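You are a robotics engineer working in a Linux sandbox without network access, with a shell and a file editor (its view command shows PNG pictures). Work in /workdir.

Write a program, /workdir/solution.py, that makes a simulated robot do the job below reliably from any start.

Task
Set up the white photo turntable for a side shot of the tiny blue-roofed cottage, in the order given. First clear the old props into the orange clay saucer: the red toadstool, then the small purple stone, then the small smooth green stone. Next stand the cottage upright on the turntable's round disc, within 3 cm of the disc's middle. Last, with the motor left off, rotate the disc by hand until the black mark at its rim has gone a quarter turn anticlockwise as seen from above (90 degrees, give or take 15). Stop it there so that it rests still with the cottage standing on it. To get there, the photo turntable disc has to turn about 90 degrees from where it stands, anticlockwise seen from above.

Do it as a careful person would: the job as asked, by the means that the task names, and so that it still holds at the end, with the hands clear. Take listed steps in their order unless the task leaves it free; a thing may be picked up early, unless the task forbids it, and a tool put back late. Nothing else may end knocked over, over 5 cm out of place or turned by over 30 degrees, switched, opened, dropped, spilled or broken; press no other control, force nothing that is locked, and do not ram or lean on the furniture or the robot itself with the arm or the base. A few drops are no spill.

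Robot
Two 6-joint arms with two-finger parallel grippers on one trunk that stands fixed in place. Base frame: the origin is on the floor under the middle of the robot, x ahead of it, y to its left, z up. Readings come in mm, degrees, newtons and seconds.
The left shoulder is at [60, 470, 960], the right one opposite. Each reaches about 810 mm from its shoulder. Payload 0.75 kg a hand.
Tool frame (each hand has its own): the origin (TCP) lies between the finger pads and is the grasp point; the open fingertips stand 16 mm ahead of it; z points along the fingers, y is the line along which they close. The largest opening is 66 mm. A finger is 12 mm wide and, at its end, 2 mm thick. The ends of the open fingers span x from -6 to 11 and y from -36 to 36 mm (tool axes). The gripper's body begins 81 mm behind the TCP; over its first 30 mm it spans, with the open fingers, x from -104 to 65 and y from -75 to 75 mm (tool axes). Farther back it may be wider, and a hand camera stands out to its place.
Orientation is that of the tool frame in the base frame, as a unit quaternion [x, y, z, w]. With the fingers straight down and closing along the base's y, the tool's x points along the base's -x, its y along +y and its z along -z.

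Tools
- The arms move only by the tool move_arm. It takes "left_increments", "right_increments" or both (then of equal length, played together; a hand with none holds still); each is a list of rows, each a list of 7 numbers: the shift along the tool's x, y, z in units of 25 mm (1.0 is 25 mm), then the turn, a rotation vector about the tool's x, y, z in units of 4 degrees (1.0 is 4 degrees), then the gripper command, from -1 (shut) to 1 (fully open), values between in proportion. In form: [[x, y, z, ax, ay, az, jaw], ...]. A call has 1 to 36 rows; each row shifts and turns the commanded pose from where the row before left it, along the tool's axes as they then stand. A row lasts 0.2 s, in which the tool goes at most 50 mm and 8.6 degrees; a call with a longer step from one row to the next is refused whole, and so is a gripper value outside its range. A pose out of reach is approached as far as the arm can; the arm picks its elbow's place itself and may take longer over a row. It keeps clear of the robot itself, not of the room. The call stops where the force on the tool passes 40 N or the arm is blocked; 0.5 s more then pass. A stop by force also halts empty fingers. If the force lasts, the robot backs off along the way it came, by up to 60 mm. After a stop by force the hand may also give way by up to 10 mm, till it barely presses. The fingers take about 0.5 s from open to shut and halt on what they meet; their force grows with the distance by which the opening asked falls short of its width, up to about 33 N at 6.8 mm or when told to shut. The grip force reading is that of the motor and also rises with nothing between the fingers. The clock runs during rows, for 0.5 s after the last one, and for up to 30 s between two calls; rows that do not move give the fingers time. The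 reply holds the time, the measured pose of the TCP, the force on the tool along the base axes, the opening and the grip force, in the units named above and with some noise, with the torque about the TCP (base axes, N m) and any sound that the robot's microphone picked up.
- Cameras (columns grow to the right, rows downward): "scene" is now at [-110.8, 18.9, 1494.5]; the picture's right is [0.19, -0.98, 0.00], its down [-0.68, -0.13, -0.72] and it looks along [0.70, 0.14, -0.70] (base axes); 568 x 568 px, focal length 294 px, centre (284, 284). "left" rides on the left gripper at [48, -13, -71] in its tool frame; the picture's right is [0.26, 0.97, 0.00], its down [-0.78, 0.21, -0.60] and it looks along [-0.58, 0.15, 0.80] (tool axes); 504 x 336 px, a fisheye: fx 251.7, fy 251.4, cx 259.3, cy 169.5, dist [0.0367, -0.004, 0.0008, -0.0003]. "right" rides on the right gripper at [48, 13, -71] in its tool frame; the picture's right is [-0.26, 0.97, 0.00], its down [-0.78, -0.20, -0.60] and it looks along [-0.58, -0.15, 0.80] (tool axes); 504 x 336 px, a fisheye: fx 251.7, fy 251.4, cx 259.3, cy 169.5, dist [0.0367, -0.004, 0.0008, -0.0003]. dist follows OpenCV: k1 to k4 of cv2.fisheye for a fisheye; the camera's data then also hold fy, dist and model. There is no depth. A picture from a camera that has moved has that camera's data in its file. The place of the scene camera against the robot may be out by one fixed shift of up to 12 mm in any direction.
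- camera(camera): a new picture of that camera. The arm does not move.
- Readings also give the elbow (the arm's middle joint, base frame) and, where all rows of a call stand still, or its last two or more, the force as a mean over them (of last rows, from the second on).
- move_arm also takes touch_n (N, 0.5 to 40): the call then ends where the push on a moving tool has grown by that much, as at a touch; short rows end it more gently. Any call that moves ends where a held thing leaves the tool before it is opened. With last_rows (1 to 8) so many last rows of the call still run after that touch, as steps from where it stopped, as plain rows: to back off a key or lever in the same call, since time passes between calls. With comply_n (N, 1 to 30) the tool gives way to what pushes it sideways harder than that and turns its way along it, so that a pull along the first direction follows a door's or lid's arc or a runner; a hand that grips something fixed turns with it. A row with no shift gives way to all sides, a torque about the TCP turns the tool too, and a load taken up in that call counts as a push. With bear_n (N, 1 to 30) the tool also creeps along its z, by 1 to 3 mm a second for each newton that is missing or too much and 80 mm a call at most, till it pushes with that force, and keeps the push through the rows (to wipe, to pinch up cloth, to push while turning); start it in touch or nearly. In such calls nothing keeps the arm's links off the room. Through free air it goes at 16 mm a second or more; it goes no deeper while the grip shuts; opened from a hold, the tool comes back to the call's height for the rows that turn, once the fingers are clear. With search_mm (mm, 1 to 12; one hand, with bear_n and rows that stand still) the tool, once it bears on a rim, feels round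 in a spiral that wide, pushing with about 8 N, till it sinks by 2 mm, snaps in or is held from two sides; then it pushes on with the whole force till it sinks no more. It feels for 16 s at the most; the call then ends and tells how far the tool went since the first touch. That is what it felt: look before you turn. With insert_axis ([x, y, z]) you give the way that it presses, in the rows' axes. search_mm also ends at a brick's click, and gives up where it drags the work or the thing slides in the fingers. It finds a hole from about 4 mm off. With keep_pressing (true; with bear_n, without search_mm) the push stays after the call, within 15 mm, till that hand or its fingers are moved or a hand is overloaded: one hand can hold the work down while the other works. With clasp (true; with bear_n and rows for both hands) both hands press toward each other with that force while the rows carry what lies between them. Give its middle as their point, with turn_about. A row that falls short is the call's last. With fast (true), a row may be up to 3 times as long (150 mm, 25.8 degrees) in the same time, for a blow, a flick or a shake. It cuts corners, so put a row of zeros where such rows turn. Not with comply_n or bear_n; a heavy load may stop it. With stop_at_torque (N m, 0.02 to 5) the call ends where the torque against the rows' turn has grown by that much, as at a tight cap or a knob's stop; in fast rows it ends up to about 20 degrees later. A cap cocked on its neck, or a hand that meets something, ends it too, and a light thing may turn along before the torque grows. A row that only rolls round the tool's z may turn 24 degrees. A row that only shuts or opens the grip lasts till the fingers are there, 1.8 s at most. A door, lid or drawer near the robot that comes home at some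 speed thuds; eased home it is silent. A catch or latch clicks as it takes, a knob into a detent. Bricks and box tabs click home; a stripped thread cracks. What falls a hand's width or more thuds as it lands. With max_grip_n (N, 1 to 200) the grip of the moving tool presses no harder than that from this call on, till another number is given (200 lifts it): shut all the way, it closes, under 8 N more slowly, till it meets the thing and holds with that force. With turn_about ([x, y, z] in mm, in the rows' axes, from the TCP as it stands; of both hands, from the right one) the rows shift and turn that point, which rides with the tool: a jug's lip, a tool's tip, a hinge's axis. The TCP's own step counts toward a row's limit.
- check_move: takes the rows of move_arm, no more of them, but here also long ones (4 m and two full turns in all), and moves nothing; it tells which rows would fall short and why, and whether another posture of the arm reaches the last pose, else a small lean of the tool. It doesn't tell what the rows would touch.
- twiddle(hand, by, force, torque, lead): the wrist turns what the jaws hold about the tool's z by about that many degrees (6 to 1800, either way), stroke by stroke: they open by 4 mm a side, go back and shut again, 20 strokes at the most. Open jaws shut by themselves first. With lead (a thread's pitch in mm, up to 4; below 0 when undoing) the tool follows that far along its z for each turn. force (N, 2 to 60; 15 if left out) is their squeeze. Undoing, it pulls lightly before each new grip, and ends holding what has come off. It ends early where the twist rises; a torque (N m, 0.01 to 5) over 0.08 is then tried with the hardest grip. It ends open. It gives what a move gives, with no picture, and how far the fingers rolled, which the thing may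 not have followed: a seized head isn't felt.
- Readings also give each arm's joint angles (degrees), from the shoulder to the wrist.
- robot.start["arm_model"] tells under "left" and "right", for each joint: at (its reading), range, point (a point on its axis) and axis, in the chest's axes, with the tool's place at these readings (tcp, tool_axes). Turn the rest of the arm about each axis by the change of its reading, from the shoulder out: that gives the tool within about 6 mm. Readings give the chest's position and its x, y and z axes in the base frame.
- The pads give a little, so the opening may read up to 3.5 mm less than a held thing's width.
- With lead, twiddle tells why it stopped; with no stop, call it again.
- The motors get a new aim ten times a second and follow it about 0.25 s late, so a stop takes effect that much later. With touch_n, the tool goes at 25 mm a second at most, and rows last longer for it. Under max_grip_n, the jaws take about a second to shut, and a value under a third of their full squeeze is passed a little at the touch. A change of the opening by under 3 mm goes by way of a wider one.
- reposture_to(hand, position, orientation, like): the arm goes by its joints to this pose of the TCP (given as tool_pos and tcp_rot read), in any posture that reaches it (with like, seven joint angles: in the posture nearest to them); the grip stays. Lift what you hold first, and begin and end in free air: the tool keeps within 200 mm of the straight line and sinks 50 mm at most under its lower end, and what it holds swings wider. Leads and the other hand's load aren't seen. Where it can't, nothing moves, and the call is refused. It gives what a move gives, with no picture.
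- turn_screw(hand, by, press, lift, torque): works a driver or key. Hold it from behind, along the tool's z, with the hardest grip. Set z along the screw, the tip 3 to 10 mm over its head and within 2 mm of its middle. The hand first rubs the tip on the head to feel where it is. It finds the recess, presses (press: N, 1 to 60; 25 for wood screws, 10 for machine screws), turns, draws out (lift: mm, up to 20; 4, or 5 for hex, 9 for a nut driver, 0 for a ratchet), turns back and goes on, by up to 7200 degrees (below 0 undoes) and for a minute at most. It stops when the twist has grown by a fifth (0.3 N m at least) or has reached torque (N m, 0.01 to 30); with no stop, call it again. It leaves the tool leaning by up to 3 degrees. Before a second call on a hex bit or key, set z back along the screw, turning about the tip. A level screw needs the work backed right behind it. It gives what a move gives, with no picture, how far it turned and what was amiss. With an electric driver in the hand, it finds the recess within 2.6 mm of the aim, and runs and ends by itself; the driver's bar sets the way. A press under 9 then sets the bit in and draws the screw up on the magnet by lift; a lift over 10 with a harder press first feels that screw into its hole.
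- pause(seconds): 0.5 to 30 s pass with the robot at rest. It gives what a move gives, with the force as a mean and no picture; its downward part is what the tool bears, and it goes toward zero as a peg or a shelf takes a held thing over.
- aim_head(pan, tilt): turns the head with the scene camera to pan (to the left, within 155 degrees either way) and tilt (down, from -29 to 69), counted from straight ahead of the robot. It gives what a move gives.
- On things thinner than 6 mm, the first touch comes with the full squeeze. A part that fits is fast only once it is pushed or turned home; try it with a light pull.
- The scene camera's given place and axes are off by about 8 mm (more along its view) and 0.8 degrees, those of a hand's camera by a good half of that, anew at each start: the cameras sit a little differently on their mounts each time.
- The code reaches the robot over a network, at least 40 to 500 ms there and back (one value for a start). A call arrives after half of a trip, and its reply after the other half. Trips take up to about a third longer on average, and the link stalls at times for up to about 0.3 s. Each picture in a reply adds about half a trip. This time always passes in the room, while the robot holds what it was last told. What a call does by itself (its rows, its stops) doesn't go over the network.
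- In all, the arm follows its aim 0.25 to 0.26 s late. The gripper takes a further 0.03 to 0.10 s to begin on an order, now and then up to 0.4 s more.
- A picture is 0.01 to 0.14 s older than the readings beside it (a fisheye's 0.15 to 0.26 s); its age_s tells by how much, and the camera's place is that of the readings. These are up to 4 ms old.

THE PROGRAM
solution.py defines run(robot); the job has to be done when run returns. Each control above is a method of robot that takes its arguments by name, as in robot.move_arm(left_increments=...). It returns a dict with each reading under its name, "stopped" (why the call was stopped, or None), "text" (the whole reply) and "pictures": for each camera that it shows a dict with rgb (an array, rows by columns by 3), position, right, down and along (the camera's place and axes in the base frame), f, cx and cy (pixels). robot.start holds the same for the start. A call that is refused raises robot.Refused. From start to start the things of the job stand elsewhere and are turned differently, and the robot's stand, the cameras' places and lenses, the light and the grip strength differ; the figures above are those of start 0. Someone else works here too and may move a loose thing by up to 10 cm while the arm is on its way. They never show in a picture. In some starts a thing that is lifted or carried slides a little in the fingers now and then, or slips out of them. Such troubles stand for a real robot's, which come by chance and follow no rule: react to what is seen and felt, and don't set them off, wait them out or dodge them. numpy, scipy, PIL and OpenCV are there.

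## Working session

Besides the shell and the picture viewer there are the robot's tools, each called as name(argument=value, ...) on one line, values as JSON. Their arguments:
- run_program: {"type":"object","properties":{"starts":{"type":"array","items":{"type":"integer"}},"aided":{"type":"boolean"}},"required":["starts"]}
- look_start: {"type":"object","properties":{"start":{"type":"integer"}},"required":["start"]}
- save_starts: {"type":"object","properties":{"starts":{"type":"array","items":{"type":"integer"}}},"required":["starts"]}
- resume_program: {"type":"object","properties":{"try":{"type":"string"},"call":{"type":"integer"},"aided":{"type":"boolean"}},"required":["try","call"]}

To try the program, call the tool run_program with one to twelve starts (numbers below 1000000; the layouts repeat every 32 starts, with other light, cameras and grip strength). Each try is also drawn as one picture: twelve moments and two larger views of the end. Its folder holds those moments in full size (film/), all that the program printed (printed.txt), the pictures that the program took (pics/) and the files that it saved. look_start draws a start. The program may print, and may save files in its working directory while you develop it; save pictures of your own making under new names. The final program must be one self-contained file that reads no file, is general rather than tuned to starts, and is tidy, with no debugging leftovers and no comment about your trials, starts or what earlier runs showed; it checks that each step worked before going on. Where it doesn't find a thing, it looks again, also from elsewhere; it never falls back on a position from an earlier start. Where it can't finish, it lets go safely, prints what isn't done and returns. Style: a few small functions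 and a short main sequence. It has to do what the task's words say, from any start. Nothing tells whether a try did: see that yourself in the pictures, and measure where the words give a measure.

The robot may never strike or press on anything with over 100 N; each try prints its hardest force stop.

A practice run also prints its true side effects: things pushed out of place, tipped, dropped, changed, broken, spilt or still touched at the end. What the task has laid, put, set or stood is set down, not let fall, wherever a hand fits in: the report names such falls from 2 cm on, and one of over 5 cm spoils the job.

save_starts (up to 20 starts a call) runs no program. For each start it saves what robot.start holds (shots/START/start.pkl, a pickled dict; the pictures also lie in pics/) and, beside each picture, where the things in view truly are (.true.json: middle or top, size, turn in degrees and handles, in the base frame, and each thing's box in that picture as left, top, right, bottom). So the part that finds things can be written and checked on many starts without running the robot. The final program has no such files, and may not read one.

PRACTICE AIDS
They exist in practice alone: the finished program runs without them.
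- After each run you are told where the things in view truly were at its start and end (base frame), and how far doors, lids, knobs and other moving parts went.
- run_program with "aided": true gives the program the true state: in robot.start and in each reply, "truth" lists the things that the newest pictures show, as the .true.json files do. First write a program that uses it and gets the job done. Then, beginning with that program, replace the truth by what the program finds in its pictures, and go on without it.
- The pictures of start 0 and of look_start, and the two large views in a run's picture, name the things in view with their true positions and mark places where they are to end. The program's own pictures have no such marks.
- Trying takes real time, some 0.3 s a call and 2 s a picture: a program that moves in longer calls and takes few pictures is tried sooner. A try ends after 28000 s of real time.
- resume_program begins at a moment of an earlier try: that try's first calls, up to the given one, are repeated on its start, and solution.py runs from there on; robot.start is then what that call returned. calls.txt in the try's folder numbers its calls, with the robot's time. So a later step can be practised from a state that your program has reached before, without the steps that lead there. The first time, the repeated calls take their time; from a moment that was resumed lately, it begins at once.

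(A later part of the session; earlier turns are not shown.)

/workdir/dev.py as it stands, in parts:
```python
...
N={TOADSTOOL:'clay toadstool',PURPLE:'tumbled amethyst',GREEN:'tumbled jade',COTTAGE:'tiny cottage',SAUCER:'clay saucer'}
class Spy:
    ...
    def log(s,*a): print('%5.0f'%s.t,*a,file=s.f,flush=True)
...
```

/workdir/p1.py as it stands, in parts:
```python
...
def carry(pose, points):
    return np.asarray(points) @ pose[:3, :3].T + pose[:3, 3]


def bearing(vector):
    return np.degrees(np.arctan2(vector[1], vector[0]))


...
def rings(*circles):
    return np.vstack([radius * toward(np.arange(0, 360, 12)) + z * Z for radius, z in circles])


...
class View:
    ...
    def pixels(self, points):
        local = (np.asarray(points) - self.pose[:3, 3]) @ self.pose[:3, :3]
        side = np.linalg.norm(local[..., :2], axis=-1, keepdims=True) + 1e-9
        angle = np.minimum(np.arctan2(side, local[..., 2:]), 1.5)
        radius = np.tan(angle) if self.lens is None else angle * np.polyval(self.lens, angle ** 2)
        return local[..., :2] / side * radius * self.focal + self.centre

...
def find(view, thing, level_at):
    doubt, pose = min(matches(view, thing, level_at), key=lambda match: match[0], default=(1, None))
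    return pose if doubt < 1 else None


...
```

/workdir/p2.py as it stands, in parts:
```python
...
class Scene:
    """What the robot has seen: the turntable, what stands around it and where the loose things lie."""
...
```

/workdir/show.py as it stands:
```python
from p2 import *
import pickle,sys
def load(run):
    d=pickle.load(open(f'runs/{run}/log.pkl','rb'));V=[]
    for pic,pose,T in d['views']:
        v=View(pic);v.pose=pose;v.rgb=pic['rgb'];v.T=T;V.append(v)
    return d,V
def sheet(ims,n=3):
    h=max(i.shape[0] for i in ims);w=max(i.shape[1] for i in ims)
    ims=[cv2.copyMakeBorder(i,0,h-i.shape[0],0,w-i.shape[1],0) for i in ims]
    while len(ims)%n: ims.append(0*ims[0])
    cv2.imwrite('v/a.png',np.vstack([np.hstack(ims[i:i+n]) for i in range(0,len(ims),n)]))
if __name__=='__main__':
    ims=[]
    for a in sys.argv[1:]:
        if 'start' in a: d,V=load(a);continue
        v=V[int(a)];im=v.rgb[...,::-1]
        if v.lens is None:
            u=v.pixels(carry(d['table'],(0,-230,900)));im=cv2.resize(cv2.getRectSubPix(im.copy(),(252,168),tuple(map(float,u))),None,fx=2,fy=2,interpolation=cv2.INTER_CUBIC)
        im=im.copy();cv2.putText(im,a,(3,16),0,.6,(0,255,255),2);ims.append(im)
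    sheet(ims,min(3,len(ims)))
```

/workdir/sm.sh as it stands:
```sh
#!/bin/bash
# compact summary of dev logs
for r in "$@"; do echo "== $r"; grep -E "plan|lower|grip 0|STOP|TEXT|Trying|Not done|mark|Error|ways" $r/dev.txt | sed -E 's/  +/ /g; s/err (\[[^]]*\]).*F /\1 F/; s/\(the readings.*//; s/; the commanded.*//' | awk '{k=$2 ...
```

run_program(starts=[100,108,109,119,127,114], aided=true)

```text
start 100: the program ran to its end; ended at 315 s after 235 calls; force stops 0; side effects: none; picture: runs/013_start100/film.png
truly, at the start (base frame, mm): clay toadstool middle [589.0, 301.0, 1002.0], turned 113.0 degrees; clay saucer middle [520.0, 19.0, 889.0], turned 177.0 degrees; tumbled amethyst middle [502.0, 310.0, 997.0], turned -27.0 degrees; tumbled jade middle [468.0, -78.0, 889.0], turned -121.0 degrees; tiny cottage middle [533.0, 109.0, 898.0], turned -40.0 degrees; turntable disc top [540.0, 320.0, 988.0], turned -90.0 degrees; photo turntable disc middle [540.0, 320.0, 982.0], turned to -0.0 degrees (shut 0.0, open 360.0); clip jar clip middle [424.0, -351.0, 1047.0], turned to 0.0 degrees (shut 0.0, open 150.0); clip jar lid middle [479.0, -351.0, 1052.0], turned to -0.0 degrees (shut 0.0, open 220.0); photo turntable switch middle [377.0, 420.0, 932.0], turned to 0.0 degrees (shut 0.0, open 90.0); clip jar middle [480.0, -351.0, 962.0], turned -90.0 degrees; small spray bottle trigger middle [589.0, -411.0, 1060.0], turned to -0.0 degrees (shut 0.0, open 20.0); clip jar clip middle [424.0, -191.0, 1047.0], turned to 0.0 degrees (shut 0.0, open 150.0); clip jar lid middle [479.0, -191.0, 1052.0], turned to -0.0 degrees (shut 0.0, open 220.0); small spray bottle middle [620.0, -411.0, 992.0], turned 0.0 degrees; clip jar middle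 [480.0, -191.0, 962.0], turned -90.0 degrees
truly, at the end (base frame, mm): clay toadstool middle [534.0, 6.0, 898.0], turned 84.0 degrees; clay saucer middle [520.0, 9.0, 889.0], turned 179.0 degrees; tumbled amethyst middle [529.0, 29.0, 893.0], turned -159.0 degrees; tumbled jade middle [503.0, -3.0, 894.0], turned -79.0 degrees; tiny cottage middle [535.0, 323.0, 1006.0], turned 53.0 degrees; turntable disc top [540.0, 320.0, 988.0], turned 2.0 degrees; photo turntable disc middle [540.0, 320.0, 982.0], turned to 91.6 degrees (shut 0.0, open 360.0); twine reel crank middle [490.0, 780.0, 1045.0], turned to -0.0 degrees (shut 0.0, open 360.0); clip jar clip middle [424.0, -351.0, 1047.0], turned to 0.0 degrees (shut 0.0, open 150.0); clip jar lid middle [479.0, -351.0, 1052.0], turned to -0.0 degrees (shut 0.0, open 220.0); photo turntable switch middle [377.0, 420.0, 932.0], turned to 0.0 degrees (shut 0.0, open 90.0); small spray bottle trigger middle [589.0, -411.0, 1060.0], turned to -0.0 degrees (shut 0.0, open 20.0); clip jar middle [480.0, -351.0, 962.0], turned -90.0 degrees
truly, parts that move: photo turntable disc turns from 0 (shut) to 360 (open) degrees: -0 at the start, -0 to 92.6 on the way, 91.6 at the end; clip jar clip turns from 0 (shut) to 150 (open) degrees: 0 at the start, 0 to 0 on the way, 0 at the end; clip jar lid turns from 0 (shut) to 220 (open) degrees: -0 at the start, -0 to -0 on the way, -0 at the end; photo turntable switch turns from 0 (shut) to 90 (open) degrees: 0 at the start, 0 to 0 on the way, 0 at the end; small spray bottle trigger turns from 0 (shut) to 20 (open) degrees: -0 at the start, -0 to -0 on the way, -0 at the end; clip jar clip turns from 0 (shut) to 150 (open) degrees: 0 at the start, 0 to 0 on the way, 0 at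 the end; clip jar lid turns from 0 (shut) to 220 (open) degrees: -0 at the start, -0 to -0 on the way, -0 at the end; twine reel crank turns from 0 (shut) to 360 (open) degrees: -0 at the start, -0 to -0 on the way, -0 at the end
Not done: the black mark is nowhere to be seen

start 108: the program ran to its end; ended at 361 s after 221 calls; force stops 0; side effects: none; picture: runs/013_start108/film.png
truly, at the start (base frame, mm): clay toadstool middle [465.0, 258.0, 1002.0], turned 138.0 degrees; clay saucer middle [400.0, -56.0, 889.0], turned -24.0 degrees; tumbled amethyst middle [472.0, 335.0, 997.0], turned 167.0 degrees; tumbled jade middle [421.0, 73.0, 889.0], turned 17.0 degrees; tiny cottage middle [585.0, 84.0, 898.0], turned -114.0 degrees; turntable disc top [440.0, 320.0, 988.0], turned -90.0 degrees; photo turntable disc middle [440.0, 320.0, 982.0], turned to 0.0 degrees (shut 0.0, open 360.0); clip jar clip middle [324.0, -415.0, 1047.0], turned to 0.0 degrees (shut 0.0, open 150.0); clip jar lid middle [379.0, -415.0, 1052.0], turned to -0.0 degrees (shut 0.0, open 220.0); small spray bottle trigger middle [489.0, -475.0, 1060.0], turned to -0.0 degrees (shut 0.0, open 20.0); clip jar middle [380.0, -415.0, 962.0], turned -90.0 degrees; clip jar clip middle [324.0, -255.0, 1047.0], turned to 0.0 degrees (shut 0.0, open 150.0); clip jar lid middle [379.0, -255.0, 1052.0], turned to -0.0 degrees (shut 0.0, open 220.0); photo turntable switch middle [277.0, 420.0, 932.0], turned to 0.0 degrees (shut 0.0, open 90.0); small spray bottle middle [520.0, -475.0, 992.0], turned 0.0 degrees; clip jar middle [380.0, -255.0, 962.0], turned -90.0 degrees
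truly, at the end (base frame, mm): clay toadstool middle [413.0, -43.0, 898.0], turned 90.0 degrees; clay saucer middle [403.0, -54.0, 889.0], turned -24.0 degrees; tumbled amethyst middle [385.0, -46.0, 893.0], turned 149.0 degrees; tumbled jade middle [403.0, -70.0, 893.0], turned 95.0 degrees; tiny cottage middle [436.0, 322.0, 1006.0], turned -44.0 degrees; turntable disc top [440.0, 320.0, 988.0], turned -29.0 degrees; photo turntable disc middle [440.0, 320.0, 982.0], turned to 61.2 degrees (shut 0.0, open 360.0); clip jar clip middle [324.0, -415.0, 1047.0], turned to 0.0 degrees (shut 0.0, open 150.0); clip jar lid middle [379.0, -415.0, 1052.0], turned to -0.0 degrees (shut 0.0, open 220.0); small spray bottle trigger middle [489.0, -475.0, 1060.0], turned to -0.0 degrees (shut 0.0, open 20.0); twine reel crank middle [390.0, 780.0, 1045.0], turned to -0.0 degrees (shut 0.0, open 360.0); clip jar middle [380.0, -415.0, 962.0], turned -90.0 degrees; photo turntable switch middle [277.0, 420.0, 932.0], turned to 0.0 degrees (shut 0.0, open 90.0); small spray bottle middle [520.0, -475.0, 992.0], turned 0.0 degrees; clip jar clip middle [324.0, -255.0, 1047.0], turned to 0.0 degrees (shut 0.0, open 150.0); clip jar lid middle [379.0, -255.0, 1052.0], turned to -0.0 degrees (shut 0.0, open 220.0)
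truly, parts that move: photo turntable disc turns from 0 (shut) to 360 (open) degrees: 0 at the start, -0.1 to 61.2 on the way, 61.2 at the end; clip jar clip turns from 0 (shut) to 150 (open) degrees: 0 at the start, 0 to 0 on the way, 0 at the end; clip jar lid turns from 0 (shut) to 220 (open) degrees: -0 at the start, -0 to -0 on the way, -0 at the end; small spray bottle trigger turns from 0 (shut) to 20 (open) degrees: -0 at the start, -0 to -0 on the way, -0 at the end; clip jar clip turns from 0 (shut) to 150 (open) degrees: 0 at the start, 0 to 0 on the way, 0 at the end; clip jar lid turns from 0 (shut) to 220 (open) degrees: -0 at the start, -0 to -0 on the way, -0 at the end; photo turntable switch turns from 0 (shut) to 90 (open) degrees: 0 at the start, 0 to 0 on the way, 0 at the end; twine reel crank turns from 0 (shut) to 360 (open) degrees: -0 at the start, -0 to -0 on the way, -0 at the end
Not done: the black mark is nowhere to be seen

start 109: the program ran to its end; ended at 295 s after 192 calls; force stops 0; side effects: none; picture: runs/013_start109/film.png
truly, at the start (base frame, mm): clay toadstool middle [534.0, 57.0, 1002.0], turned -8.0 degrees; clay saucer middle [365.0, -165.0, 889.0], turned 53.0 degrees; tumbled amethyst middle [425.0, 113.0, 997.0], turned 114.0 degrees; tumbled jade middle [493.0, -352.0, 889.0], turned 30.0 degrees; tiny cottage middle [556.0, -287.0, 898.0], turned -29.0 degrees; turntable disc top [490.0, 70.0, 988.0], turned -90.0 degrees; photo turntable disc middle [490.0, 70.0, 982.0], turned to -0.0 degrees (shut 0.0, open 360.0); twine reel crank middle [440.0, 530.0, 1045.0], turned to -0.0 degrees (shut 0.0, open 360.0); clip jar lid middle [429.0, -486.0, 1052.0], turned to -0.0 degrees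 (shut 0.0, open 220.0); fern leaf middle [370.0, 650.0, 881.0], turned -180.0 degrees; clip jar middle [430.0, -486.0, 962.0], turned -90.0 degrees; photo turntable switch middle [327.0, 170.0, 932.0], turned to 0.0 degrees (shut 0.0, open 90.0); fern leaf middle [510.0, 650.0, 881.0], turned 180.0 degrees; flower press crank middle [461.0, 850.0, 1108.0], turned to 0.0 degrees (shut 0.0, open 720.0); moss cushion middle [560.0, -400.0, 893.0]; clip jar clip middle [374.0, -646.0, 1047.0], turned to 0.0 degrees (shut 0.0, open 150.0)
truly, at the end (base frame, mm): clay toadstool middle [370.0, -159.0, 898.0], turned -51.0 degrees; clay saucer middle [356.0, -164.0, 889.0], turned 56.0 degrees; tumbled amethyst middle [361.0, -186.0, 893.0], turned 122.0 degrees; tumbled jade middle [341.0, -157.0, 893.0], turned -2.0 degrees; tiny cottage middle [493.0, 55.0, 1006.0], turned 45.0 degrees; turntable disc top [490.0, 70.0, 988.0], turned -92.0 degrees; photo turntable disc middle [490.0, 70.0, 982.0], turned to -2.0 degrees (shut 0.0, open 360.0); clip jar clip middle [374.0, -646.0, 1047.0], turned to 0.0 degrees (shut 0.0, open 150.0); clip jar clip middle [374.0, -486.0, 1047.0], turned to 0.0 degrees (shut 0.0, open 150.0); clip jar lid middle [429.0, -646.0, 1052.0], turned to -0.0 degrees (shut 0.0, open 220.0); clip jar lid middle [429.0, -486.0, 1052.0], turned to -0.0 degrees (shut 0.0, open 220.0); twine reel crank middle [440.0, 530.0, 1045.0], turned to -0.0 degrees (shut 0.0, open 360.0); small spray bottle trigger middle [539.0, -706.0, 1060.0], turned to -0.0 degrees (shut 0.0, open 20.0); clip jar middle [430.0, -646.0, 962.0], turned -90.0 degrees; flower press crank middle [461.0, 850.0, 1108.0], turned to 0.0 degrees (shut 0.0, open 720.0); clip jar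 middle [430.0, -486.0, 962.0], turned -90.0 degrees
truly, parts that move: photo turntable disc turns from 0 (shut) to 360 (open) degrees: -0 at the start, -2 to -0 on the way, -2 at the end; twine reel crank turns from 0 (shut) to 360 (open) degrees: -0 at the start, -0 to -0 on the way, -0 at the end; clip jar lid turns from 0 (shut) to 220 (open) degrees: -0 at the start, -0 to -0 on the way, -0 at the end; photo turntable switch turns from 0 (shut) to 90 (open) degrees: 0 at the start, 0 to 0 on the way, 0 at the end; flower press crank turns from 0 (shut) to 720 (open) degrees: 0 at the start, 0 to 0 on the way, 0 at the end; clip jar clip turns from 0 (shut) to 150 (open) degrees: 0 at the start, 0 to 0 on the way, 0 at the end; flower press platen slides from 0 (shut) to 36 (open) mm: 0 at the start, 0 to 0 on the way, 0 at the end; clip jar lid turns from 0 (shut) to 220 (open) degrees: -0 at the start, -0 to -0 on the way, -0 at the end
Not done: the black mark is nowhere to be seen

start 119: the program ran to its end; ended at 399 s after 276 calls; force stops 0; side effects: none; picture: runs/013_start119/film.png
truly, at the start (base frame, mm): clay toadstool middle [512.0, 301.0, 1002.0], turned -84.0 degrees; clay saucer middle [492.0, 10.0, 889.0], turned 42.0 degrees; tumbled amethyst middle [567.0, 286.0, 997.0], turned 42.0 degrees; tumbled jade middle [495.0, -150.0, 889.0], turned -113.0 degrees; tiny cottage middle [683.0, -83.0, 898.0], turned 22.0 degrees; turntable disc top [590.0, 270.0, 988.0], turned -90.0 degrees; photo turntable disc middle [590.0, 270.0, 982.0], turned to 0.0 degrees (shut 0.0, open 360.0); clip jar clip middle [474.0, -454.0, 1047.0], turned to 0.0 degrees (shut 0.0, open 150.0); clip jar lid middle [529.0, -454.0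, 1052.0], turned to -0.0 degrees (shut 0.0, open 220.0); clip jar lid middle [529.0, -294.0, 1052.0], turned to -0.0 degrees (shut 0.0, open 220.0); clip jar middle [530.0, -454.0, 962.0], turned -90.0 degrees; photo turntable switch middle [427.0, 370.0, 932.0], turned to 0.0 degrees (shut 0.0, open 90.0); small spray bottle trigger middle [639.0, -514.0, 1060.0], turned to -0.0 degrees (shut 0.0, open 20.0); clip jar middle [530.0, -294.0, 962.0], turned -90.0 degrees; small spray bottle middle [670.0, -514.0, 992.0], turned 0.0 degrees
truly, at the end (base frame, mm): clay toadstool middle [506.0, 2.0, 898.0], turned -98.0 degrees; clay saucer middle [489.0, 9.0, 889.0], turned 44.0 degrees; tumbled amethyst middle [486.0, 29.0, 893.0], turned -53.0 degrees; tumbled jade middle [474.0, 2.0, 893.0], turned -130.0 degrees; tiny cottage middle [588.0, 271.0, 1006.0], turned -110.0 degrees; turntable disc top [590.0, 270.0, 988.0], turned -4.0 degrees; photo turntable disc middle [590.0, 270.0, 982.0], turned to 86.4 degrees (shut 0.0, open 360.0); clip jar clip middle [474.0, -454.0, 1047.0], turned to 0.0 degrees (shut 0.0, open 150.0); clip jar lid middle [529.0, -454.0, 1052.0], turned to -0.0 degrees (shut 0.0, open 220.0); twine reel crank middle [540.0, 730.0, 1045.0], turned to -0.0 degrees (shut 0.0, open 360.0); clip jar clip middle [474.0, -294.0, 1047.0], turned to 0.0 degrees (shut 0.0, open 150.0); small spray bottle trigger middle [639.0, -514.0, 1060.0], turned to -0.0 degrees (shut 0.0, open 20.0); photo turntable switch middle [427.0, 370.0, 932.0], turned to 0.0 degrees (shut 0.0, open 90.0); clip jar middle [530.0, -454.0, 962.0], turned -90.0 degrees; clip jar lid middle [529.0, -294.0, 1052.0], turned to -0.0 degrees (shut 0.0, open 220.0)
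truly, parts that move: photo turntable disc turns from 0 (shut) to 360 (open) degrees: 0 at the start, -0.2 to 86.5 on the way, 86.4 at the end; clip jar clip turns from 0 (shut) to 150 (open) degrees: 0 at the start, 0 to 0 on the way, 0 at the end; clip jar lid turns from 0 (shut) to 220 (open) degrees: -0 at the start, -0 to -0 on the way, -0 at the end; clip jar lid turns from 0 (shut) to 220 (open) degrees: -0 at the start, -0 to -0 on the way, -0 at the end; photo turntable switch turns from 0 (shut) to 90 (open) degrees: 0 at the start, 0 to 0 on the way, 0 at the end; small spray bottle trigger turns from 0 (shut) to 20 (open) degrees: -0 at the start, -0 to -0 on the way, -0 at the end; twine reel crank turns from 0 (shut) to 360 (open) degrees: -0 at the start, -0 to -0 on the way, -0 at the end; tampers drawer slides from 0 (shut) to 270 (open) mm: 0 at the start, 0 to 0 on the way, 0 at the end
Trying again: the fingers missed the red toadstool

start 127: the program ran to its end; ended at 525 s after 304 calls; force stops 0; side effects: none; picture: runs/013_start127/film.png
truly, at the start (base frame, mm): clay toadstool middle [670.0, 135.0, 1002.0], turned -1.0 degrees; clay saucer middle [450.0, -90.0, 889.0], turned 83.0 degrees; tumbled amethyst middle [627.0, 191.0, 997.0], turned -152.0 degrees; tumbled jade middle [484.0, -251.0, 889.0], turned -62.0 degrees; tiny cottage middle [632.0, -213.0, 898.0], turned -175.0 degrees; turntable disc top [590.0, 170.0, 988.0], turned -90.0 degrees; photo turntable disc middle [590.0, 170.0, 982.0], turned to -0.0 degrees (shut 0.0, open 360.0); twine reel crank middle [540.0, 630.0, 1045.0], turned to -0.0 degrees (shut 0.0, open 360.0); fern leaf middle [470.0, 750.0, 881.0], turned -180.0 degrees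; clip jar clip middle [474.0, -410.0, 1047.0], turned to 0.0 degrees (shut 0.0, open 150.0); clip jar lid middle [529.0, -410.0, 1052.0], turned to -0.0 degrees (shut 0.0, open 220.0); clip jar middle [530.0, -410.0, 962.0], turned -90.0 degrees
truly, at the end (base frame, mm): clay toadstool middle [456.0, -79.0, 898.0], turned 11.0 degrees; clay saucer middle [442.0, -87.0, 889.0], turned 80.0 degrees; tumbled amethyst middle [425.0, -73.0, 895.0], turned 152.0 degrees; tumbled jade middle [431.0, -100.0, 893.0], turned -103.0 degrees; tiny cottage middle [586.0, 170.0, 1006.0], turned 27.0 degrees; turntable disc top [590.0, 170.0, 988.0], turned 3.0 degrees; photo turntable disc middle [590.0, 170.0, 982.0], turned to 92.8 degrees (shut 0.0, open 360.0); clip jar clip middle [474.0, -570.0, 1047.0], turned to 0.0 degrees (shut 0.0, open 150.0); clip jar lid middle [529.0, -570.0, 1052.0], turned to -0.0 degrees (shut 0.0, open 220.0); twine reel crank middle [540.0, 630.0, 1045.0], turned to -0.0 degrees (shut 0.0, open 360.0); clip jar clip middle [474.0, -410.0, 1047.0], turned to 0.0 degrees (shut 0.0, open 150.0); clip jar lid middle [529.0, -410.0, 1052.0], turned to -0.0 degrees (shut 0.0, open 220.0); clip jar middle [530.0, -570.0, 962.0], turned -90.0 degrees; small spray bottle trigger middle [639.0, -630.0, 1060.0], turned to -0.0 degrees (shut 0.0, open 20.0); clip jar middle [530.0, -410.0, 962.0], turned -90.0 degrees; fern leaf middle [470.0, 750.0, 881.0], turned -180.0 degrees
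truly, parts that move: photo turntable disc turns from 0 (shut) to 360 (open) degrees: -0 at the start, -0.5 to 92.8 on the way, 92.8 at the end; twine reel crank turns from 0 (shut) to 360 (open) degrees: -0 at the start, -0 to -0 on the way, -0 at the end; clip jar clip turns from 0 (shut) to 150 (open) degrees: 0 at the start, 0 to 0 on the way, 0 at the end; clip jar lid turns from 0 (shut) to 220 (open) degrees: -0 at the start, -0 to -0 on the way, -0 at the end; clip jar lid turns from 0 (shut) to 220 (open) degrees: -0 at the start, -0 to -0 on the way, -0 at the end; clip jar lid turns from 0 (shut) to 220 (open) degrees: -0 at the start, -0 to -0 on the way, -0 at the end; small spray bottle trigger turns from 0 (shut) to 20 (open) degrees: -0 at the start, -0 to -0 on the way, -0 at the end; photo turntable switch turns from 0 (shut) to 90 (open) degrees: 0 at the start, 0 to 0 on the way, 0 at the end
Trying again: the cottage is not where it was
Trying again: the cottage is not where it was

start 114: the program ran to its end; ended at 433 s after 238 calls; force stops 0; side effects: none; picture: runs/013_start114/film.png
truly, at the start (base frame, mm): clay toadstool middle [412.0, 142.0, 1002.0], turned -35.0 degrees; clay saucer middle [432.0, -10.0, 889.0], turned -105.0 degrees; tumbled amethyst middle [438.0, 233.0, 997.0], turned -98.0 degrees; tumbled jade middle [379.0, -172.0, 889.0], turned -19.0 degrees; tiny cottage middle [507.0, -135.0, 898.0], turned 99.0 degrees; turntable disc top [440.0, 220.0, 988.0], turned -90.0 degrees; photo turntable disc middle [440.0, 220.0, 982.0], turned to -0.0 degrees (shut 0.0, open 360.0); clip jar clip middle [324.0, -308.0, 1047.0], turned to 0.0 degrees (shut 0.0, open 150.0); clip jar lid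 middle [380.0, -308.0, 1052.0], turned to -0.0 degrees (shut 0.0, open 220.0); photo turntable switch middle [277.0, 320.0, 932.0], turned to 0.0 degrees (shut 0.0, open 90.0); clip jar middle [380.0, -308.0, 962.0], turned -90.0 degrees; clip jar clip middle [324.0, -468.0, 1047.0], turned to 0.0 degrees (shut 0.0, open 150.0); moss cushion middle [510.0, -249.0, 893.0]; clip jar lid middle [380.0, -468.0, 1052.0], turned to -0.0 degrees (shut 0.0, open 220.0); moss cushion middle [509.0, -350.0, 893.0]; clip jar middle [380.0, -468.0, 962.0], turned -90.0 degrees
truly, at the end (base frame, mm): clay toadstool middle [441.0, -16.0, 898.0], turned -66.0 degrees; clay saucer middle [428.0, -7.0, 889.0], turned -107.0 degrees; tumbled amethyst middle [410.0, -14.0, 893.0], turned -15.0 degrees; tumbled jade middle [428.0, 9.0, 893.0], turned 103.0 degrees; tiny cottage middle [445.0, 222.0, 1006.0], turned 151.0 degrees; turntable disc top [440.0, 220.0, 988.0], turned -90.0 degrees; photo turntable disc middle [440.0, 220.0, 982.0], turned to -0.4 degrees (shut 0.0, open 360.0); clip jar clip middle [324.0, -468.0, 1047.0], turned to 0.0 degrees (shut 0.0, open 150.0); twine reel crank middle [390.0, 680.0, 1045.0], turned to -0.0 degrees (shut 0.0, open 360.0); clip jar lid middle [380.0, -468.0, 1052.0], turned to -0.0 degrees (shut 0.0, open 220.0); small spray bottle trigger middle [489.0, -528.0, 1060.0], turned to -0.0 degrees (shut 0.0, open 20.0); clip jar middle [380.0, -468.0, 962.0], turned -90.0 degrees; clip jar clip middle [324.0, -308.0, 1047.0], turned to 0.0 degrees (shut 0.0, open 150.0); clip jar lid middle [380.0, -308.0, 1052.0], turned to -0.0 degrees (shut 0.0, open 220.0); small spray bottle middle [520.0, -528.0, 992.0], turned 0.0 degrees; photo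 turntable switch middle [277.0, 320.0, 932.0], turned to 0.0 degrees (shut 0.0, open 90.0)
truly, parts that move: photo turntable disc turns from 0 (shut) to 360 (open) degrees: -0 at the start, -1 to -0 on the way, -0.4 at the end; clip jar clip turns from 0 (shut) to 150 (open) degrees: 0 at the start, 0 to 0 on the way, 0 at the end; clip jar lid turns from 0 (shut) to 220 (open) degrees: -0 at the start, -0 to -0 on the way, -0 at the end; photo turntable switch turns from 0 (shut) to 90 (open) degrees: 0 at the start, 0 to 0 on the way, 0 at the end; clip jar clip turns from 0 (shut) to 150 (open) degrees: 0 at the start, 0 to 0 on the way, 0 at the end; clip jar lid turns from 0 (shut) to 220 (open) degrees: -0 at the start, -0 to -0 on the way, -0 at the end; twine reel crank turns from 0 (shut) to 360 (open) degrees: -0 at the start, -0 to -0 on the way, -0 at the end; small spray bottle trigger turns from 0 (shut) to 20 (open) degrees: -0 at the start, -0 to -0 on the way, -0 at the end
Trying again: the fingers missed the red toadstool
Not done: the black mark is nowhere to be seen
```

```bash
cd /workdir && grep -E "mark" runs/013*/dev.txt | cut -c1-100; python show.py 013_start100 -6 -5 -4 013_start108 -6 -5 -4 013_start109 -6 -4 013_start114 -6
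```

```text
runs/013_start100/dev.txt:  267    mark 188.5 83.5
runs/013_start100/dev.txt:  311 Not done: the black mark is nowhere to be seen
runs/013_start108/dev.txt:  306    mark 181.0 90.5
runs/013_start108/dev.txt:  356 Not done: the black mark is nowhere to be seen
runs/013_start109/dev.txt:  290 Not done: the black mark is nowhere to be seen
runs/013_start114/dev.txt:  427 Not done: the black mark is nowhere to be seen
runs/013_start119/dev.txt:  338    mark 180.5 90.5
runs/013_start119/dev.txt:  370    mark 246.5 24.5
runs/013_start119/dev.txt:  396    mark 265.5 5.5
runs/013_start127/dev.txt:  438    mark 184.5 84.5
runs/013_start127/dev.txt:  472    mark 231.5 37.5
runs/013_start127/dev.txt:  498    mark 260.0 9.0
runs/013_start127/dev.txt:  521    mark 272.5 -3.5
```

View /workdir/v/a.png

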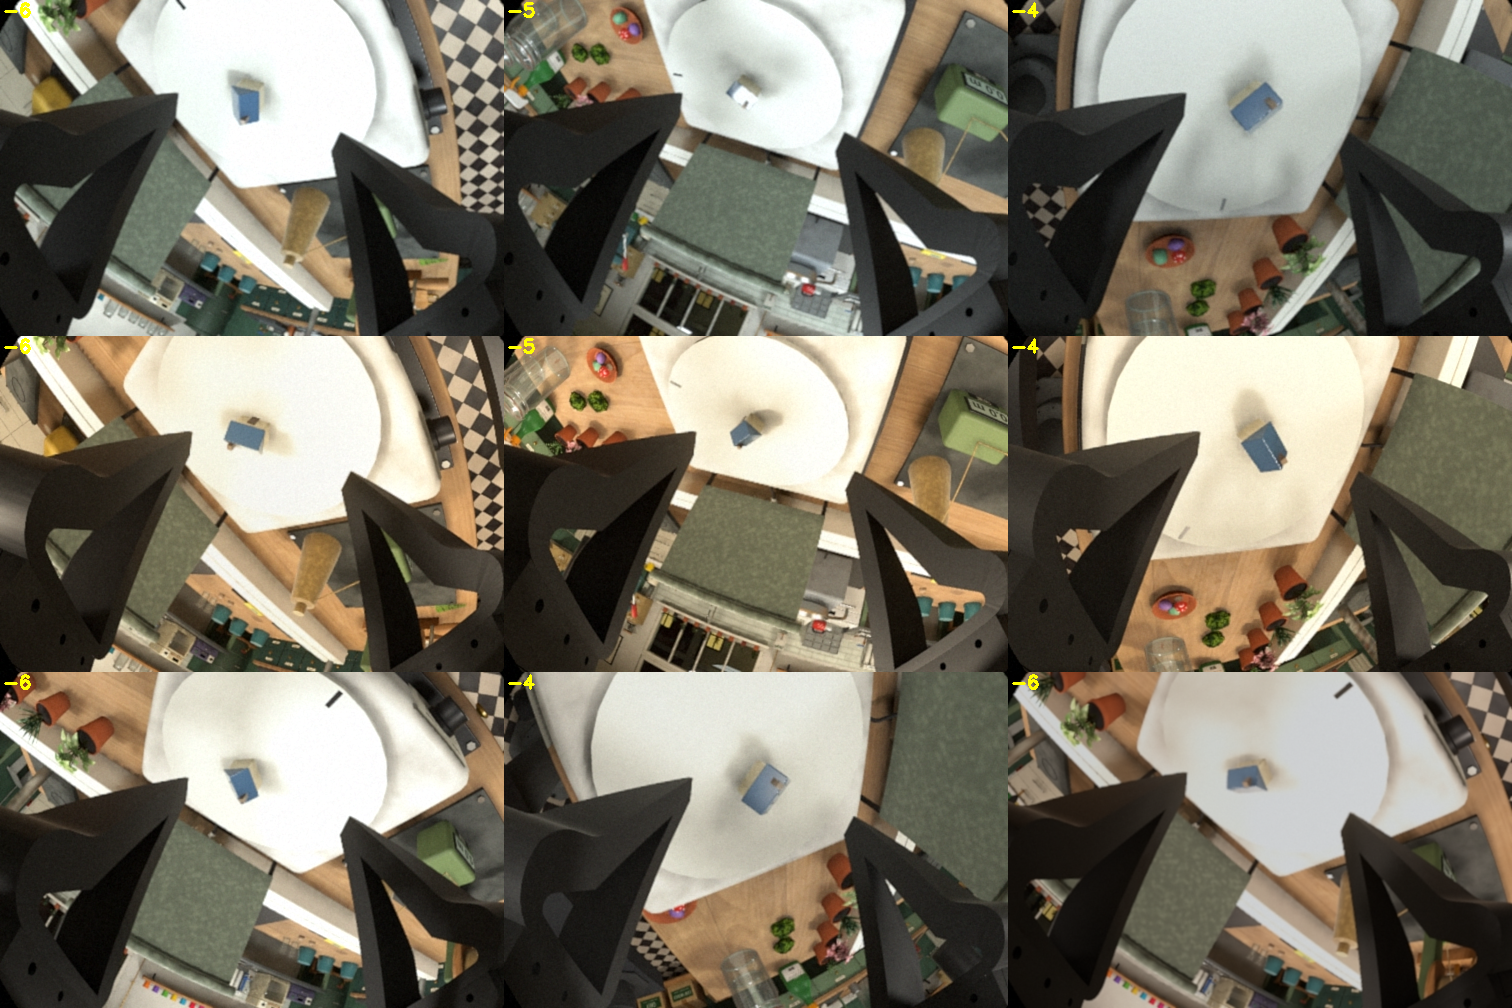

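```bash
cd /workdir && cat > t12.py <<'E'
from show import *
import glob
from dev import N
np.set_printoptions(precision=1,suppress=True,linewidth=200)
for p in sorted(sum([glob.glob(f'runs/{r}*/log.pkl') for r in sys.argv[1:]],[])):
    run=p.split('/')[1];d,V=load(run)
    if d['table'] is None: continue
    T=V[14].T;C=np.array(T['turntable disc']['top']);sc=Scene.__new__(Scene);sc.table=d['table'];sc.places={}
    print(run,'table',(d['table'][:3,3]-C)[:2],round(bearing(d['table'][:,0])),[a[0] for a in d['arms']])
    for nm,idx in ('head',[14]),('left',range(3,9)),('right',range(9,14)):
        out=''
        for t in THINGS:
            E=[(p[:2,3]-T[N[t]]['centre'][:2]) for p in [find(V[i],t,sc.level_at) for i in idx] if p is not None]
            out+=' %s %4.0f %4.0f n%d |'%(t.name[:3],*(np.median(E,0) if E else (np.nan,)*2),len(E))
        print('   %5s'%nm,out)
E
python t12.py 013
```

```text
013_start100 table [-2.  6.] 1 [array([ 0.7, -0.3,  0.2, -0.8,  1.7,  1.3]), array([ 0.9, -1.6,  2.1, -1.5, -1.9, -0.8])]
    head  sau   -3    4 n1 | cot   -3    2 n1 | red   -6    3 n1 | pur   -3    3 n1 | gre   -2    3 n1 |
    left  sau   -3    5 n5 | cot   -3    3 n3 | red   -5    4 n5 | pur   -4    3 n5 | gre   -1    4 n5 |
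   right  sau   -4    2 n4 | cot   -3    6 n4 | red   -6    3 n1 | pur   -5    6 n3 | gre   -1    4 n4 |
013_start108 table [6. 2.] 0 [array([-0.1,  0.5, -0.7, -0.4, -0.4,  2.8]), array([-0.9,  0.3, -0.3,  1.7,  0.3, -0.1])]
    head  sau    1   -0 n1 | cot  nan  nan n0 | red    2   -2 n1 | pur    6   -2 n1 | gre    2   -1 n1 |
    left  sau    1    3 n5 | cot    2   -5 n3 | red    3   -1 n4 | pur    5   -2 n4 | gre    2   -2 n5 |
   right  sau    0   -1 n4 | cot    2   -0 n5 | red    3   -3 n2 | pur    6   -3 n1 | gre    2   -1 n4 |
013_start109 table [  0. -16.] -1 [array([-1.5, -0.1,  0.4,  2.7, -1.2, -2.1]), array([-0.4, -0.1,  0. , -0.3,  2.5,  0.3])]
    head  sau   -8   -1 n1 | cot   -6   -6 n1 | red   -4   -4 n1 | pur   -1   -4 n1 | gre   -7   -5 n1 |
    left  sau   -6   -2 n3 | cot   -6   -7 n5 | red   -3   -4 n5 | pur   -2   -3 n4 | gre   -7   -4 n5 |
   right  sau   -6   -3 n4 | cot   -6   -6 n5 | red   -3   -3 n3 | pur   -2   -1 n3 | gre   -8   -4 n4 |
013_start114 table [ 4. -4.] -1 [array([ 0.8, -0.1, -0.4, -3.6, -0. , -0.6]), array([-0.6,  0.4, -0.3, -0.1,  1.9,  0.8])]
    head  sau   -4   -2 n1 | cot   -4   -5 n1 | red   -2   -6 n1 | pur    2   -6 n1 | gre   -3   -3 n1 |
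    left  sau   -4   -3 n3 | cot   -4   -5 n3 | red   -1   -6 n5 | pur    2   -7 n4 | gre   -4   -1 n5 |
   right  sau   -4   -4 n4 | cot   -4   -4 n4 | red   -0   -6 n4 | pur    1   -6 n2 | gre   -4   -3 n4 |
013_start119 table [2. 2.] 0 [array([-0.1,  0. ,  0. ,  0.7,  0.3,  0.5]), array([ 0.9,  0.1, -0.1, -1.5, -0.7, -4.2])]
    head  sau   -3    1 n1 | cot    0    4 n1 | red   -1    0 n1 | pur    2    2 n1 | gre   -1    0 n1 |
    left  sau   -2    1 n3 | cot    0    1 n5 | red   -1    1 n4 | pur   -0    1 n4 | gre    0    1 n5 |
   right  sau   -2    0 n4 | cot    1    3 n5 | red   -1    1 n2 | pur   -0    3 n2 | gre   -1    1 n4 |
013_start127 table [-4. -2.] 0 [array([-0.8, -0.1,  0.3,  1.8,  1.1, -0.5]), array([-1.3, -0.1, -0. ,  3.8,  1.6, -2.6])]
    head  sau   -8    2 n1 | cot  nan  nan n0 | red   -5   -1 n1 | pur   -8   -2 n1 | gre   -7    2 n1 |
    left  sau   -9    2 n4 | cot   -5   -2 n2 | red   -7   -0 n4 | pur   -6   -1 n5 | gre   -8    2 n5 |
   right  sau   -8    1 n4 | cot   -6    1 n5 | red   -6    0 n2 | pur   -5    2 n3 | gre   -8    2 n4 |
```

```bash
cd /workdir && ./sm.sh runs/013_start109 runs/013_start119 runs/013_start127 runs/013_start114
```

```text
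== runs/013_start109
 52 plan red toadstool 4.1 right 45 [50, 0] 50 [ 375. -161. 884.] 35 108
 84 lower right [ 0. -0.2 -0.6] F[6.9, 8.8, 1.2]
 86 grip 0 22.9 18.1 [ 530.1 54.2 1011.6]
 90 plan red toadstool 1.5 right 45 [50, 0] 50 [ 375. -161. 884.] 34 108
 104 lower right [1.1 1.5 1.5] F[2.9, 8.9, 2.5]
 119 plan purple stone 4.7 right 315 [45, 0] 25 [ 355. -182. 884.] 33 106
 138 lower right [-0.5 0.6 1.6] F[14.5, 20.6, 7.7]
 140 grip 0 23.3 18.8 [ 420. 108.1 1006.7]
 144 plan purple stone 1.4 right 315 [45, 0] 25 [ 355. -182. 884.] 37 106
 157 lower right [1. 1.8 2.9] F[12.6, 9.2, 5.2]
 172 plan green stone 0.9 right 180 [-10, 0] 10 [ 335. -163. 884.] 69 83
 172 ways [100. 105. 110. 19.]
 188 lower right [0.6 0.7 0.4] F[9.7, 3.0, 4.4]
 190 grip 0 24.1 19.4 [ 491.1 -354.6 896.9]
 194 plan green stone 0.7 right 180 [-10, 0] 10 [ 335. -163. 884.] 91 83
 206 lower right [1.6 1.4 3.9] F[12.5, 11.6, 11.3]
 220 plan cottage 3.2 right 0 [40, 0] 45 [490. 54. 988.] 80 39
 236 lower right [0.3 1. 0.8] F[9.0, 7.4, 1.6]
 238 grip 0 28.9 18.2 [ 552.5 -294.3 906.8]
 242 plan cottage 2.1 right 0 [40, 0] 45 [490. 54. 988.] 81 39
 253 lower right [ 1. -0. 2.1] F[13.3, 16.3, 5.9]
 290 Not done: the black mark is nowhere to be seen
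== runs/013_start119
 46 plan red toadstool 1.7 left 0 [30, 0] 30 [506. 2. 884.] 84 44
 70 lower left [ 0.4 -0.6 0.9] F[10.5, -6.3, 4.4]
 73 grip 0 0.0 0.0 [ 513.6 302.8 1011.2]
 73 Trying again: the fingers missed the red toadstool
 79 plan red toadstool 1.7 left 330 [30, 0] 30 [505. 2. 884.] 76 45
 92 lower left [0.5 0.2 1.7] F[11.7, -5.3, 5.2]
 94 grip 0 24.3 18.0 [ 528.6 237.8 1012.1]
 98 plan red toadstool 1.1 left 330 [30, 0] 30 [505. 2. 884.] 76 45
 108 lower left [ 1.5 -0.2 2.6] F[15.1, -12.8, 5.5]
 121 plan purple stone 3.0 left 330 [20, 0] 20 [487. 29. 884.] 48 43
 130 plan purple stone 2.7 left 345 [20, 0] 20 [487. 29. 884.] 49 43
 139 lower left [ 0.4 -0.6 0.8] F[12.7, -6.7, 6.5]
 142 grip 0 20.5 18.0 [ 567.2 287.3 1006.8]
 145 plan purple stone 1.7 left 345 [20, 0] 20 [487. 29. 884.] 49 43
 156 lower left [ 0.9 -1. 2.1] F[14.8, -14.3, 6.3]
 170 plan green stone 1.8 right 0 [10, 0] 25 [476. 3. 884.] 57 43
 181 plan green stone 2.0 right 15 [10, 0] 25 [479. 5. 884.] 56 41
 181 ways [33. 38. 46. 75.]
 190 lower right [ 0.3 -0.9 -0.3] F[15.3, 8.4, 5.2]
 193 grip 0 23.9 17.9 [ 495.2 -146.5 897.3]
 196 plan green stone 1.5 right 15 [10, 0] 25 [479. 5. 884.] 56 41
 199 plan green stone 1.3 right 15 [10, 0] 20 [472. 2. 884.] 56 38
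 209 lower right [1.1 0.2 2.7] F[20.7, 21.5, 9.1]
 222 plan cottage 17.8 right 195 [55, 0] 50 [432. -83. 880.] 22 59
 242 plan cottage 11.9 right 0 [55, 0] 50 [432. -48. 880.] 32 80
 259 lower right [-0.7 -0. 0.4] F[20.3, 14.1, 1.4]
 261 grip 0 28.9 17.7 [686.8 -79.3 906.5]
 264 plan cottage 8.0 right 0 [55, 0] 50 [432. -48. 880.] 33 80
 264 ways [43. 48. 53. 58.]
 277 lower right [1.2 0.3 3.1] F[13.7, 6.8, 2.9]
 290 plan cottage 2.0 left 180 [30, 0] 30 [592. 272. 988.] 39 61
 308 lower left [0.2 0.5 0.2] F[14.8, -15.7, 3.0]
 309 grip 0 28.9 17.6 [432. -55.8 906.3]
 313 plan cottage 0.7 left 180 [30, 0] 30 [592. 272. 988.] 35 61
 322 lower left [0.1 0.4 1.7] F[15.6, -5.4, 8.0]
 338 mark 180.5 90.5
 347 lower left [0.5 0.1 1.5] F[13.5, -2.9, 6.5]
 370 mark 246.5 24.5
 378 lower left [0.4 0.1 1. ] F[11.5, -3.3, 6.8]
 396 mark 265.5 5.5
== runs/013_start127
 52 plan red toadstool 4.5 left 330 [50, 0] 50 [457. -78. 884.] 42 39
 79 lower left [ 0.2 0.5 -1.4] F[19.3, -9.5, 5.0]
 81 grip 0 22.2 18.9 [ 662.4 132.8 1008.1]
 84 plan red toadstool 2.3 left 330 [50, 0] 50 [457. -78. 884.] 41 39
 98 lower left [-0.1 -0.2 -0.5] F[10.0, -20.9, 1.7]
 112 plan purple stone 4.0 left 330 [35, 0] 30 [427. -75. 884.] 43 34
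 127 lower left [ 0.5 -0.3 0.4] F[18.4, -11.1, 10.9]
 130 grip 0 19.6 18.8 [ 619.4 188.2 1006.4]
 133 plan purple stone 2.2 left 330 [35, 0] 30 [427. -75. 884.] 45 34
 148 lower left [ 0.3 -0.3 3. ] F[-6.1, 11.9, -2.0]
 163 plan green stone 0.7 right 195 [10, 0] 10 [426. -98. 884.] 78 66
 174 plan green stone 0.9 right 345 [10, 0] 10 [426. -98. 884.] 74 66
 190 lower right [0.5 1.2 1.1] F[9.4, 4.8, 3.6]
 192 grip 0 24.4 18.4 [ 478.2 -245.4 898.9]
 195 plan green stone 0.3 right 345 [10, 0] 10 [431. -97. 884.] 75 64
 206 lower right [1.3 1.3 2.5] F[11.7, 12.5, 7.7]
 231 plan cottage 12.6 right 0 [25, 0] 25 [ 426. -187. 880.] 48 76
 250 plan cottage 14.1 right 0 [40, 0] 35 [ 426. -187. 880.] 38 77
 269 lower right [-0.1 -0.3 1. ] F[17.0, 8.0, 2.5]
 271 grip 0 28.6 19.1 [ 694.5 -198.8 905.2]
 275 plan cottage 12.3 right 0 [40, 0] 35 [ 426. -187. 880.] 39 77
 292 lower right [ 1.4 -0.5 0.7] F[12.9, 3.1, 3.6]
 308 plan cottage 9.5 left 180 [55, 0] 50 [586. 168. 988.] 20 64
 331 Trying again: the cottage is not where it was
 341 plan cottage 10.2 left 180 [55, 0] 50 [586. 168. 988.] 19 64
 364 Trying again: the cottage is not where it was
 374 plan cottage 10.2 left 180 [55, 0] 50 [586. 168. 988.] 19 64
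 402 lower left [0.1 0.5 0.9] F[12.1, -20.7, 0.2]
 404 grip 0 28.8 18.9 [ 429. -198. 906.1]
 408 plan cottage 1.8 left 180 [55, 0] 50 [586. 168. 988.] 12 64
 421 lower left [ 0.8 -0.2 1.9] F[14.7, -4.5, 5.6]
 438 mark 184.5 84.5
 448 lower left [0.7 0. 0.3] F[20.0, -8.5, 10.3]
 472 mark 231.5 37.5
 480 lower left [0.7 0. 0.7] F[13.1, -4.8, 6.6]
 498 mark 260.0 9.0
 506 lower left [0.6 0.1 0.3] F[11.9, -5.8, 7.2]
 521 mark 272.5 -3.5
== runs/013_start114
 61 plan red toadstool 2.2 left 315 [20, 0] 20 [443. -21. 884.] 75 38
 92 lower left [-0.1 -0.2 0.4] F[9.0, -8.8, 4.7]
 95 grip 0 0.0 0.0 [ 412.6 134. 1011.3]
 95 Trying again: the fingers missed the red toadstool
 102 plan red toadstool 2.2 left 330 [20, 0] 20 [443. -21. 884.] 68 38
 122 lower left [-0.4 -0.9 -0.7] F[9.6, -8.6, 5.9]
 125 grip 0 25.1 20.0 [ 465.9 160.7 1009.9]
 128 plan red toadstool 1.8 left 330 [20, 0] 20 [443. -21. 884.] 68 38
 141 lower left [0.6 0. 1.5] F[11.6, -14.0, 3.8]
 157 plan purple stone 2.6 left 180 [20, 0] 20 [411. -20. 884.] 73 34
 175 lower left [0.8 0.2 1.5] F[11.9, -3.2, 8.0]
 178 grip 0 18.9 17.8 [ 438.8 225.1 1007.6]
 181 plan purple stone 2.0 left 180 [20, 0] 20 [411. -20. 884.] 76 34
 198 lower left [ 0.7 -0.4 0.6] F[13.0, -24.2, 8.3]
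 216 plan green stone 4.3 right 0 [20, 0] 10 [427. 4. 884.] 88 26
 234 lower right [0.3 0.7 1.1] F[5.7, 6.7, 2.3]
 237 grip 0 24.5 19.4 [ 376.7 -174.7 898.1]
 240 plan green stone 3.6 right 0 [20, 0] 10 [427. 4. 884.] 75 26
 255 lower right [ 1.5 -0.7 2.1] F[19.6, 21.0, 9.4]
 273 plan cottage 5.6 right 180 [10, 0] 10 [280. 4. 880.] 46 64
 303 lower right [0. 0.4 0.2] F[11.4, 8.9, 4.2]
 305 grip 0 28.2 18.9 [ 505.1 -135.2 903.2]
 309 plan cottage 4.8 right 180 [10, 0] 10 [280. 4. 880.] 27 64
 330 lower right [-0.1 0.9 1.3] F[4.3, 10.8, 4.0]
 347 plan cottage 0.5 left 180 [10, 0] 10 [444. 216. 988.] 65 70
 368 lower left [ 0.6 -0.7 1.4] F[3.8, -11.5, 3.7]
 370 grip 0 28.8 19.8 [279.6 -4.2 904.7]
 374 plan cottage 0.2 left 180 [10, 0] 10 [444. 216. 988.] 65 70
 386 lower left [ 1.4 -0.6 3.8] F[15.0, -9.2, 12.1]
 427 Not done: the black mark is nowhere to be seen
```

```bash
cd /workdir && cat > t13.py <<'E'
from show import *
ims=[]
for run,i in [('013_start109',14),('013_start114',14),('013_start100',14),('013_start109',4),('013_start114',12),('013_start100',9)]:
    d,V=load(run);v=V[i];t=d['table']
    k=4 if i==14 else 1.6
    u=v.pixels(carry(t,(0,0,950)));M=np.array([[k,0,256-k*u[0]],[0,k,230-k*u[1]]]);im=cv2.warpAffine(v.rgb[...,::-1].copy(),M,(512,460),flags=cv2.INTER_CUBIC)
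    for p in v.pixels(carry(t,rings((125,DISC)))): cv2.circle(im,tuple(np.rint(M@np.r_[p,1]).astype(int).tolist()),1,(0,0,255),-1)
    ims.append(im)
sheet(ims)
E
python t13.py; python - <<'E'
import json,glob
seen=set()
for f in glob.glob('/workdir/shots/0/pics/*.true.json'):
    for t in json.load(open(f))['things']:
        if 'turntable' in t['name'] and t['name'] not in seen: seen.add(t['name']);print(t)
E
```

```text
{'name': 'turntable disc', 'top': [490.0, 220.0, 988.0], 'size': [140.0, 140.0], 'yaw': -90.0}
{'name': 'photo turntable disc', 'centre': [490.0, 220.0, 982.0], 'moves': 'turns', 'axis': [0.0, 0.0, 1.0], 'pivot': [490.0, 220.0, 980.0], 'now': 0.0, 'shut_open': [0.0, 360.0], 'box': [202, 233, 294, 294]}
{'name': 'photo turntable switch', 'centre': [327.0, 320.0, 932.0], 'handles': [[322.0, 320.0, 932.0]], 'moves': 'turns', 'axis': [1.0, 0.0, 0.0], 'pivot': [340.0, 320.0, 932.0], 'now': 0.0, 'shut_open': [0.0, 90.0], 'box': [186, 302, 202, 318]}
```

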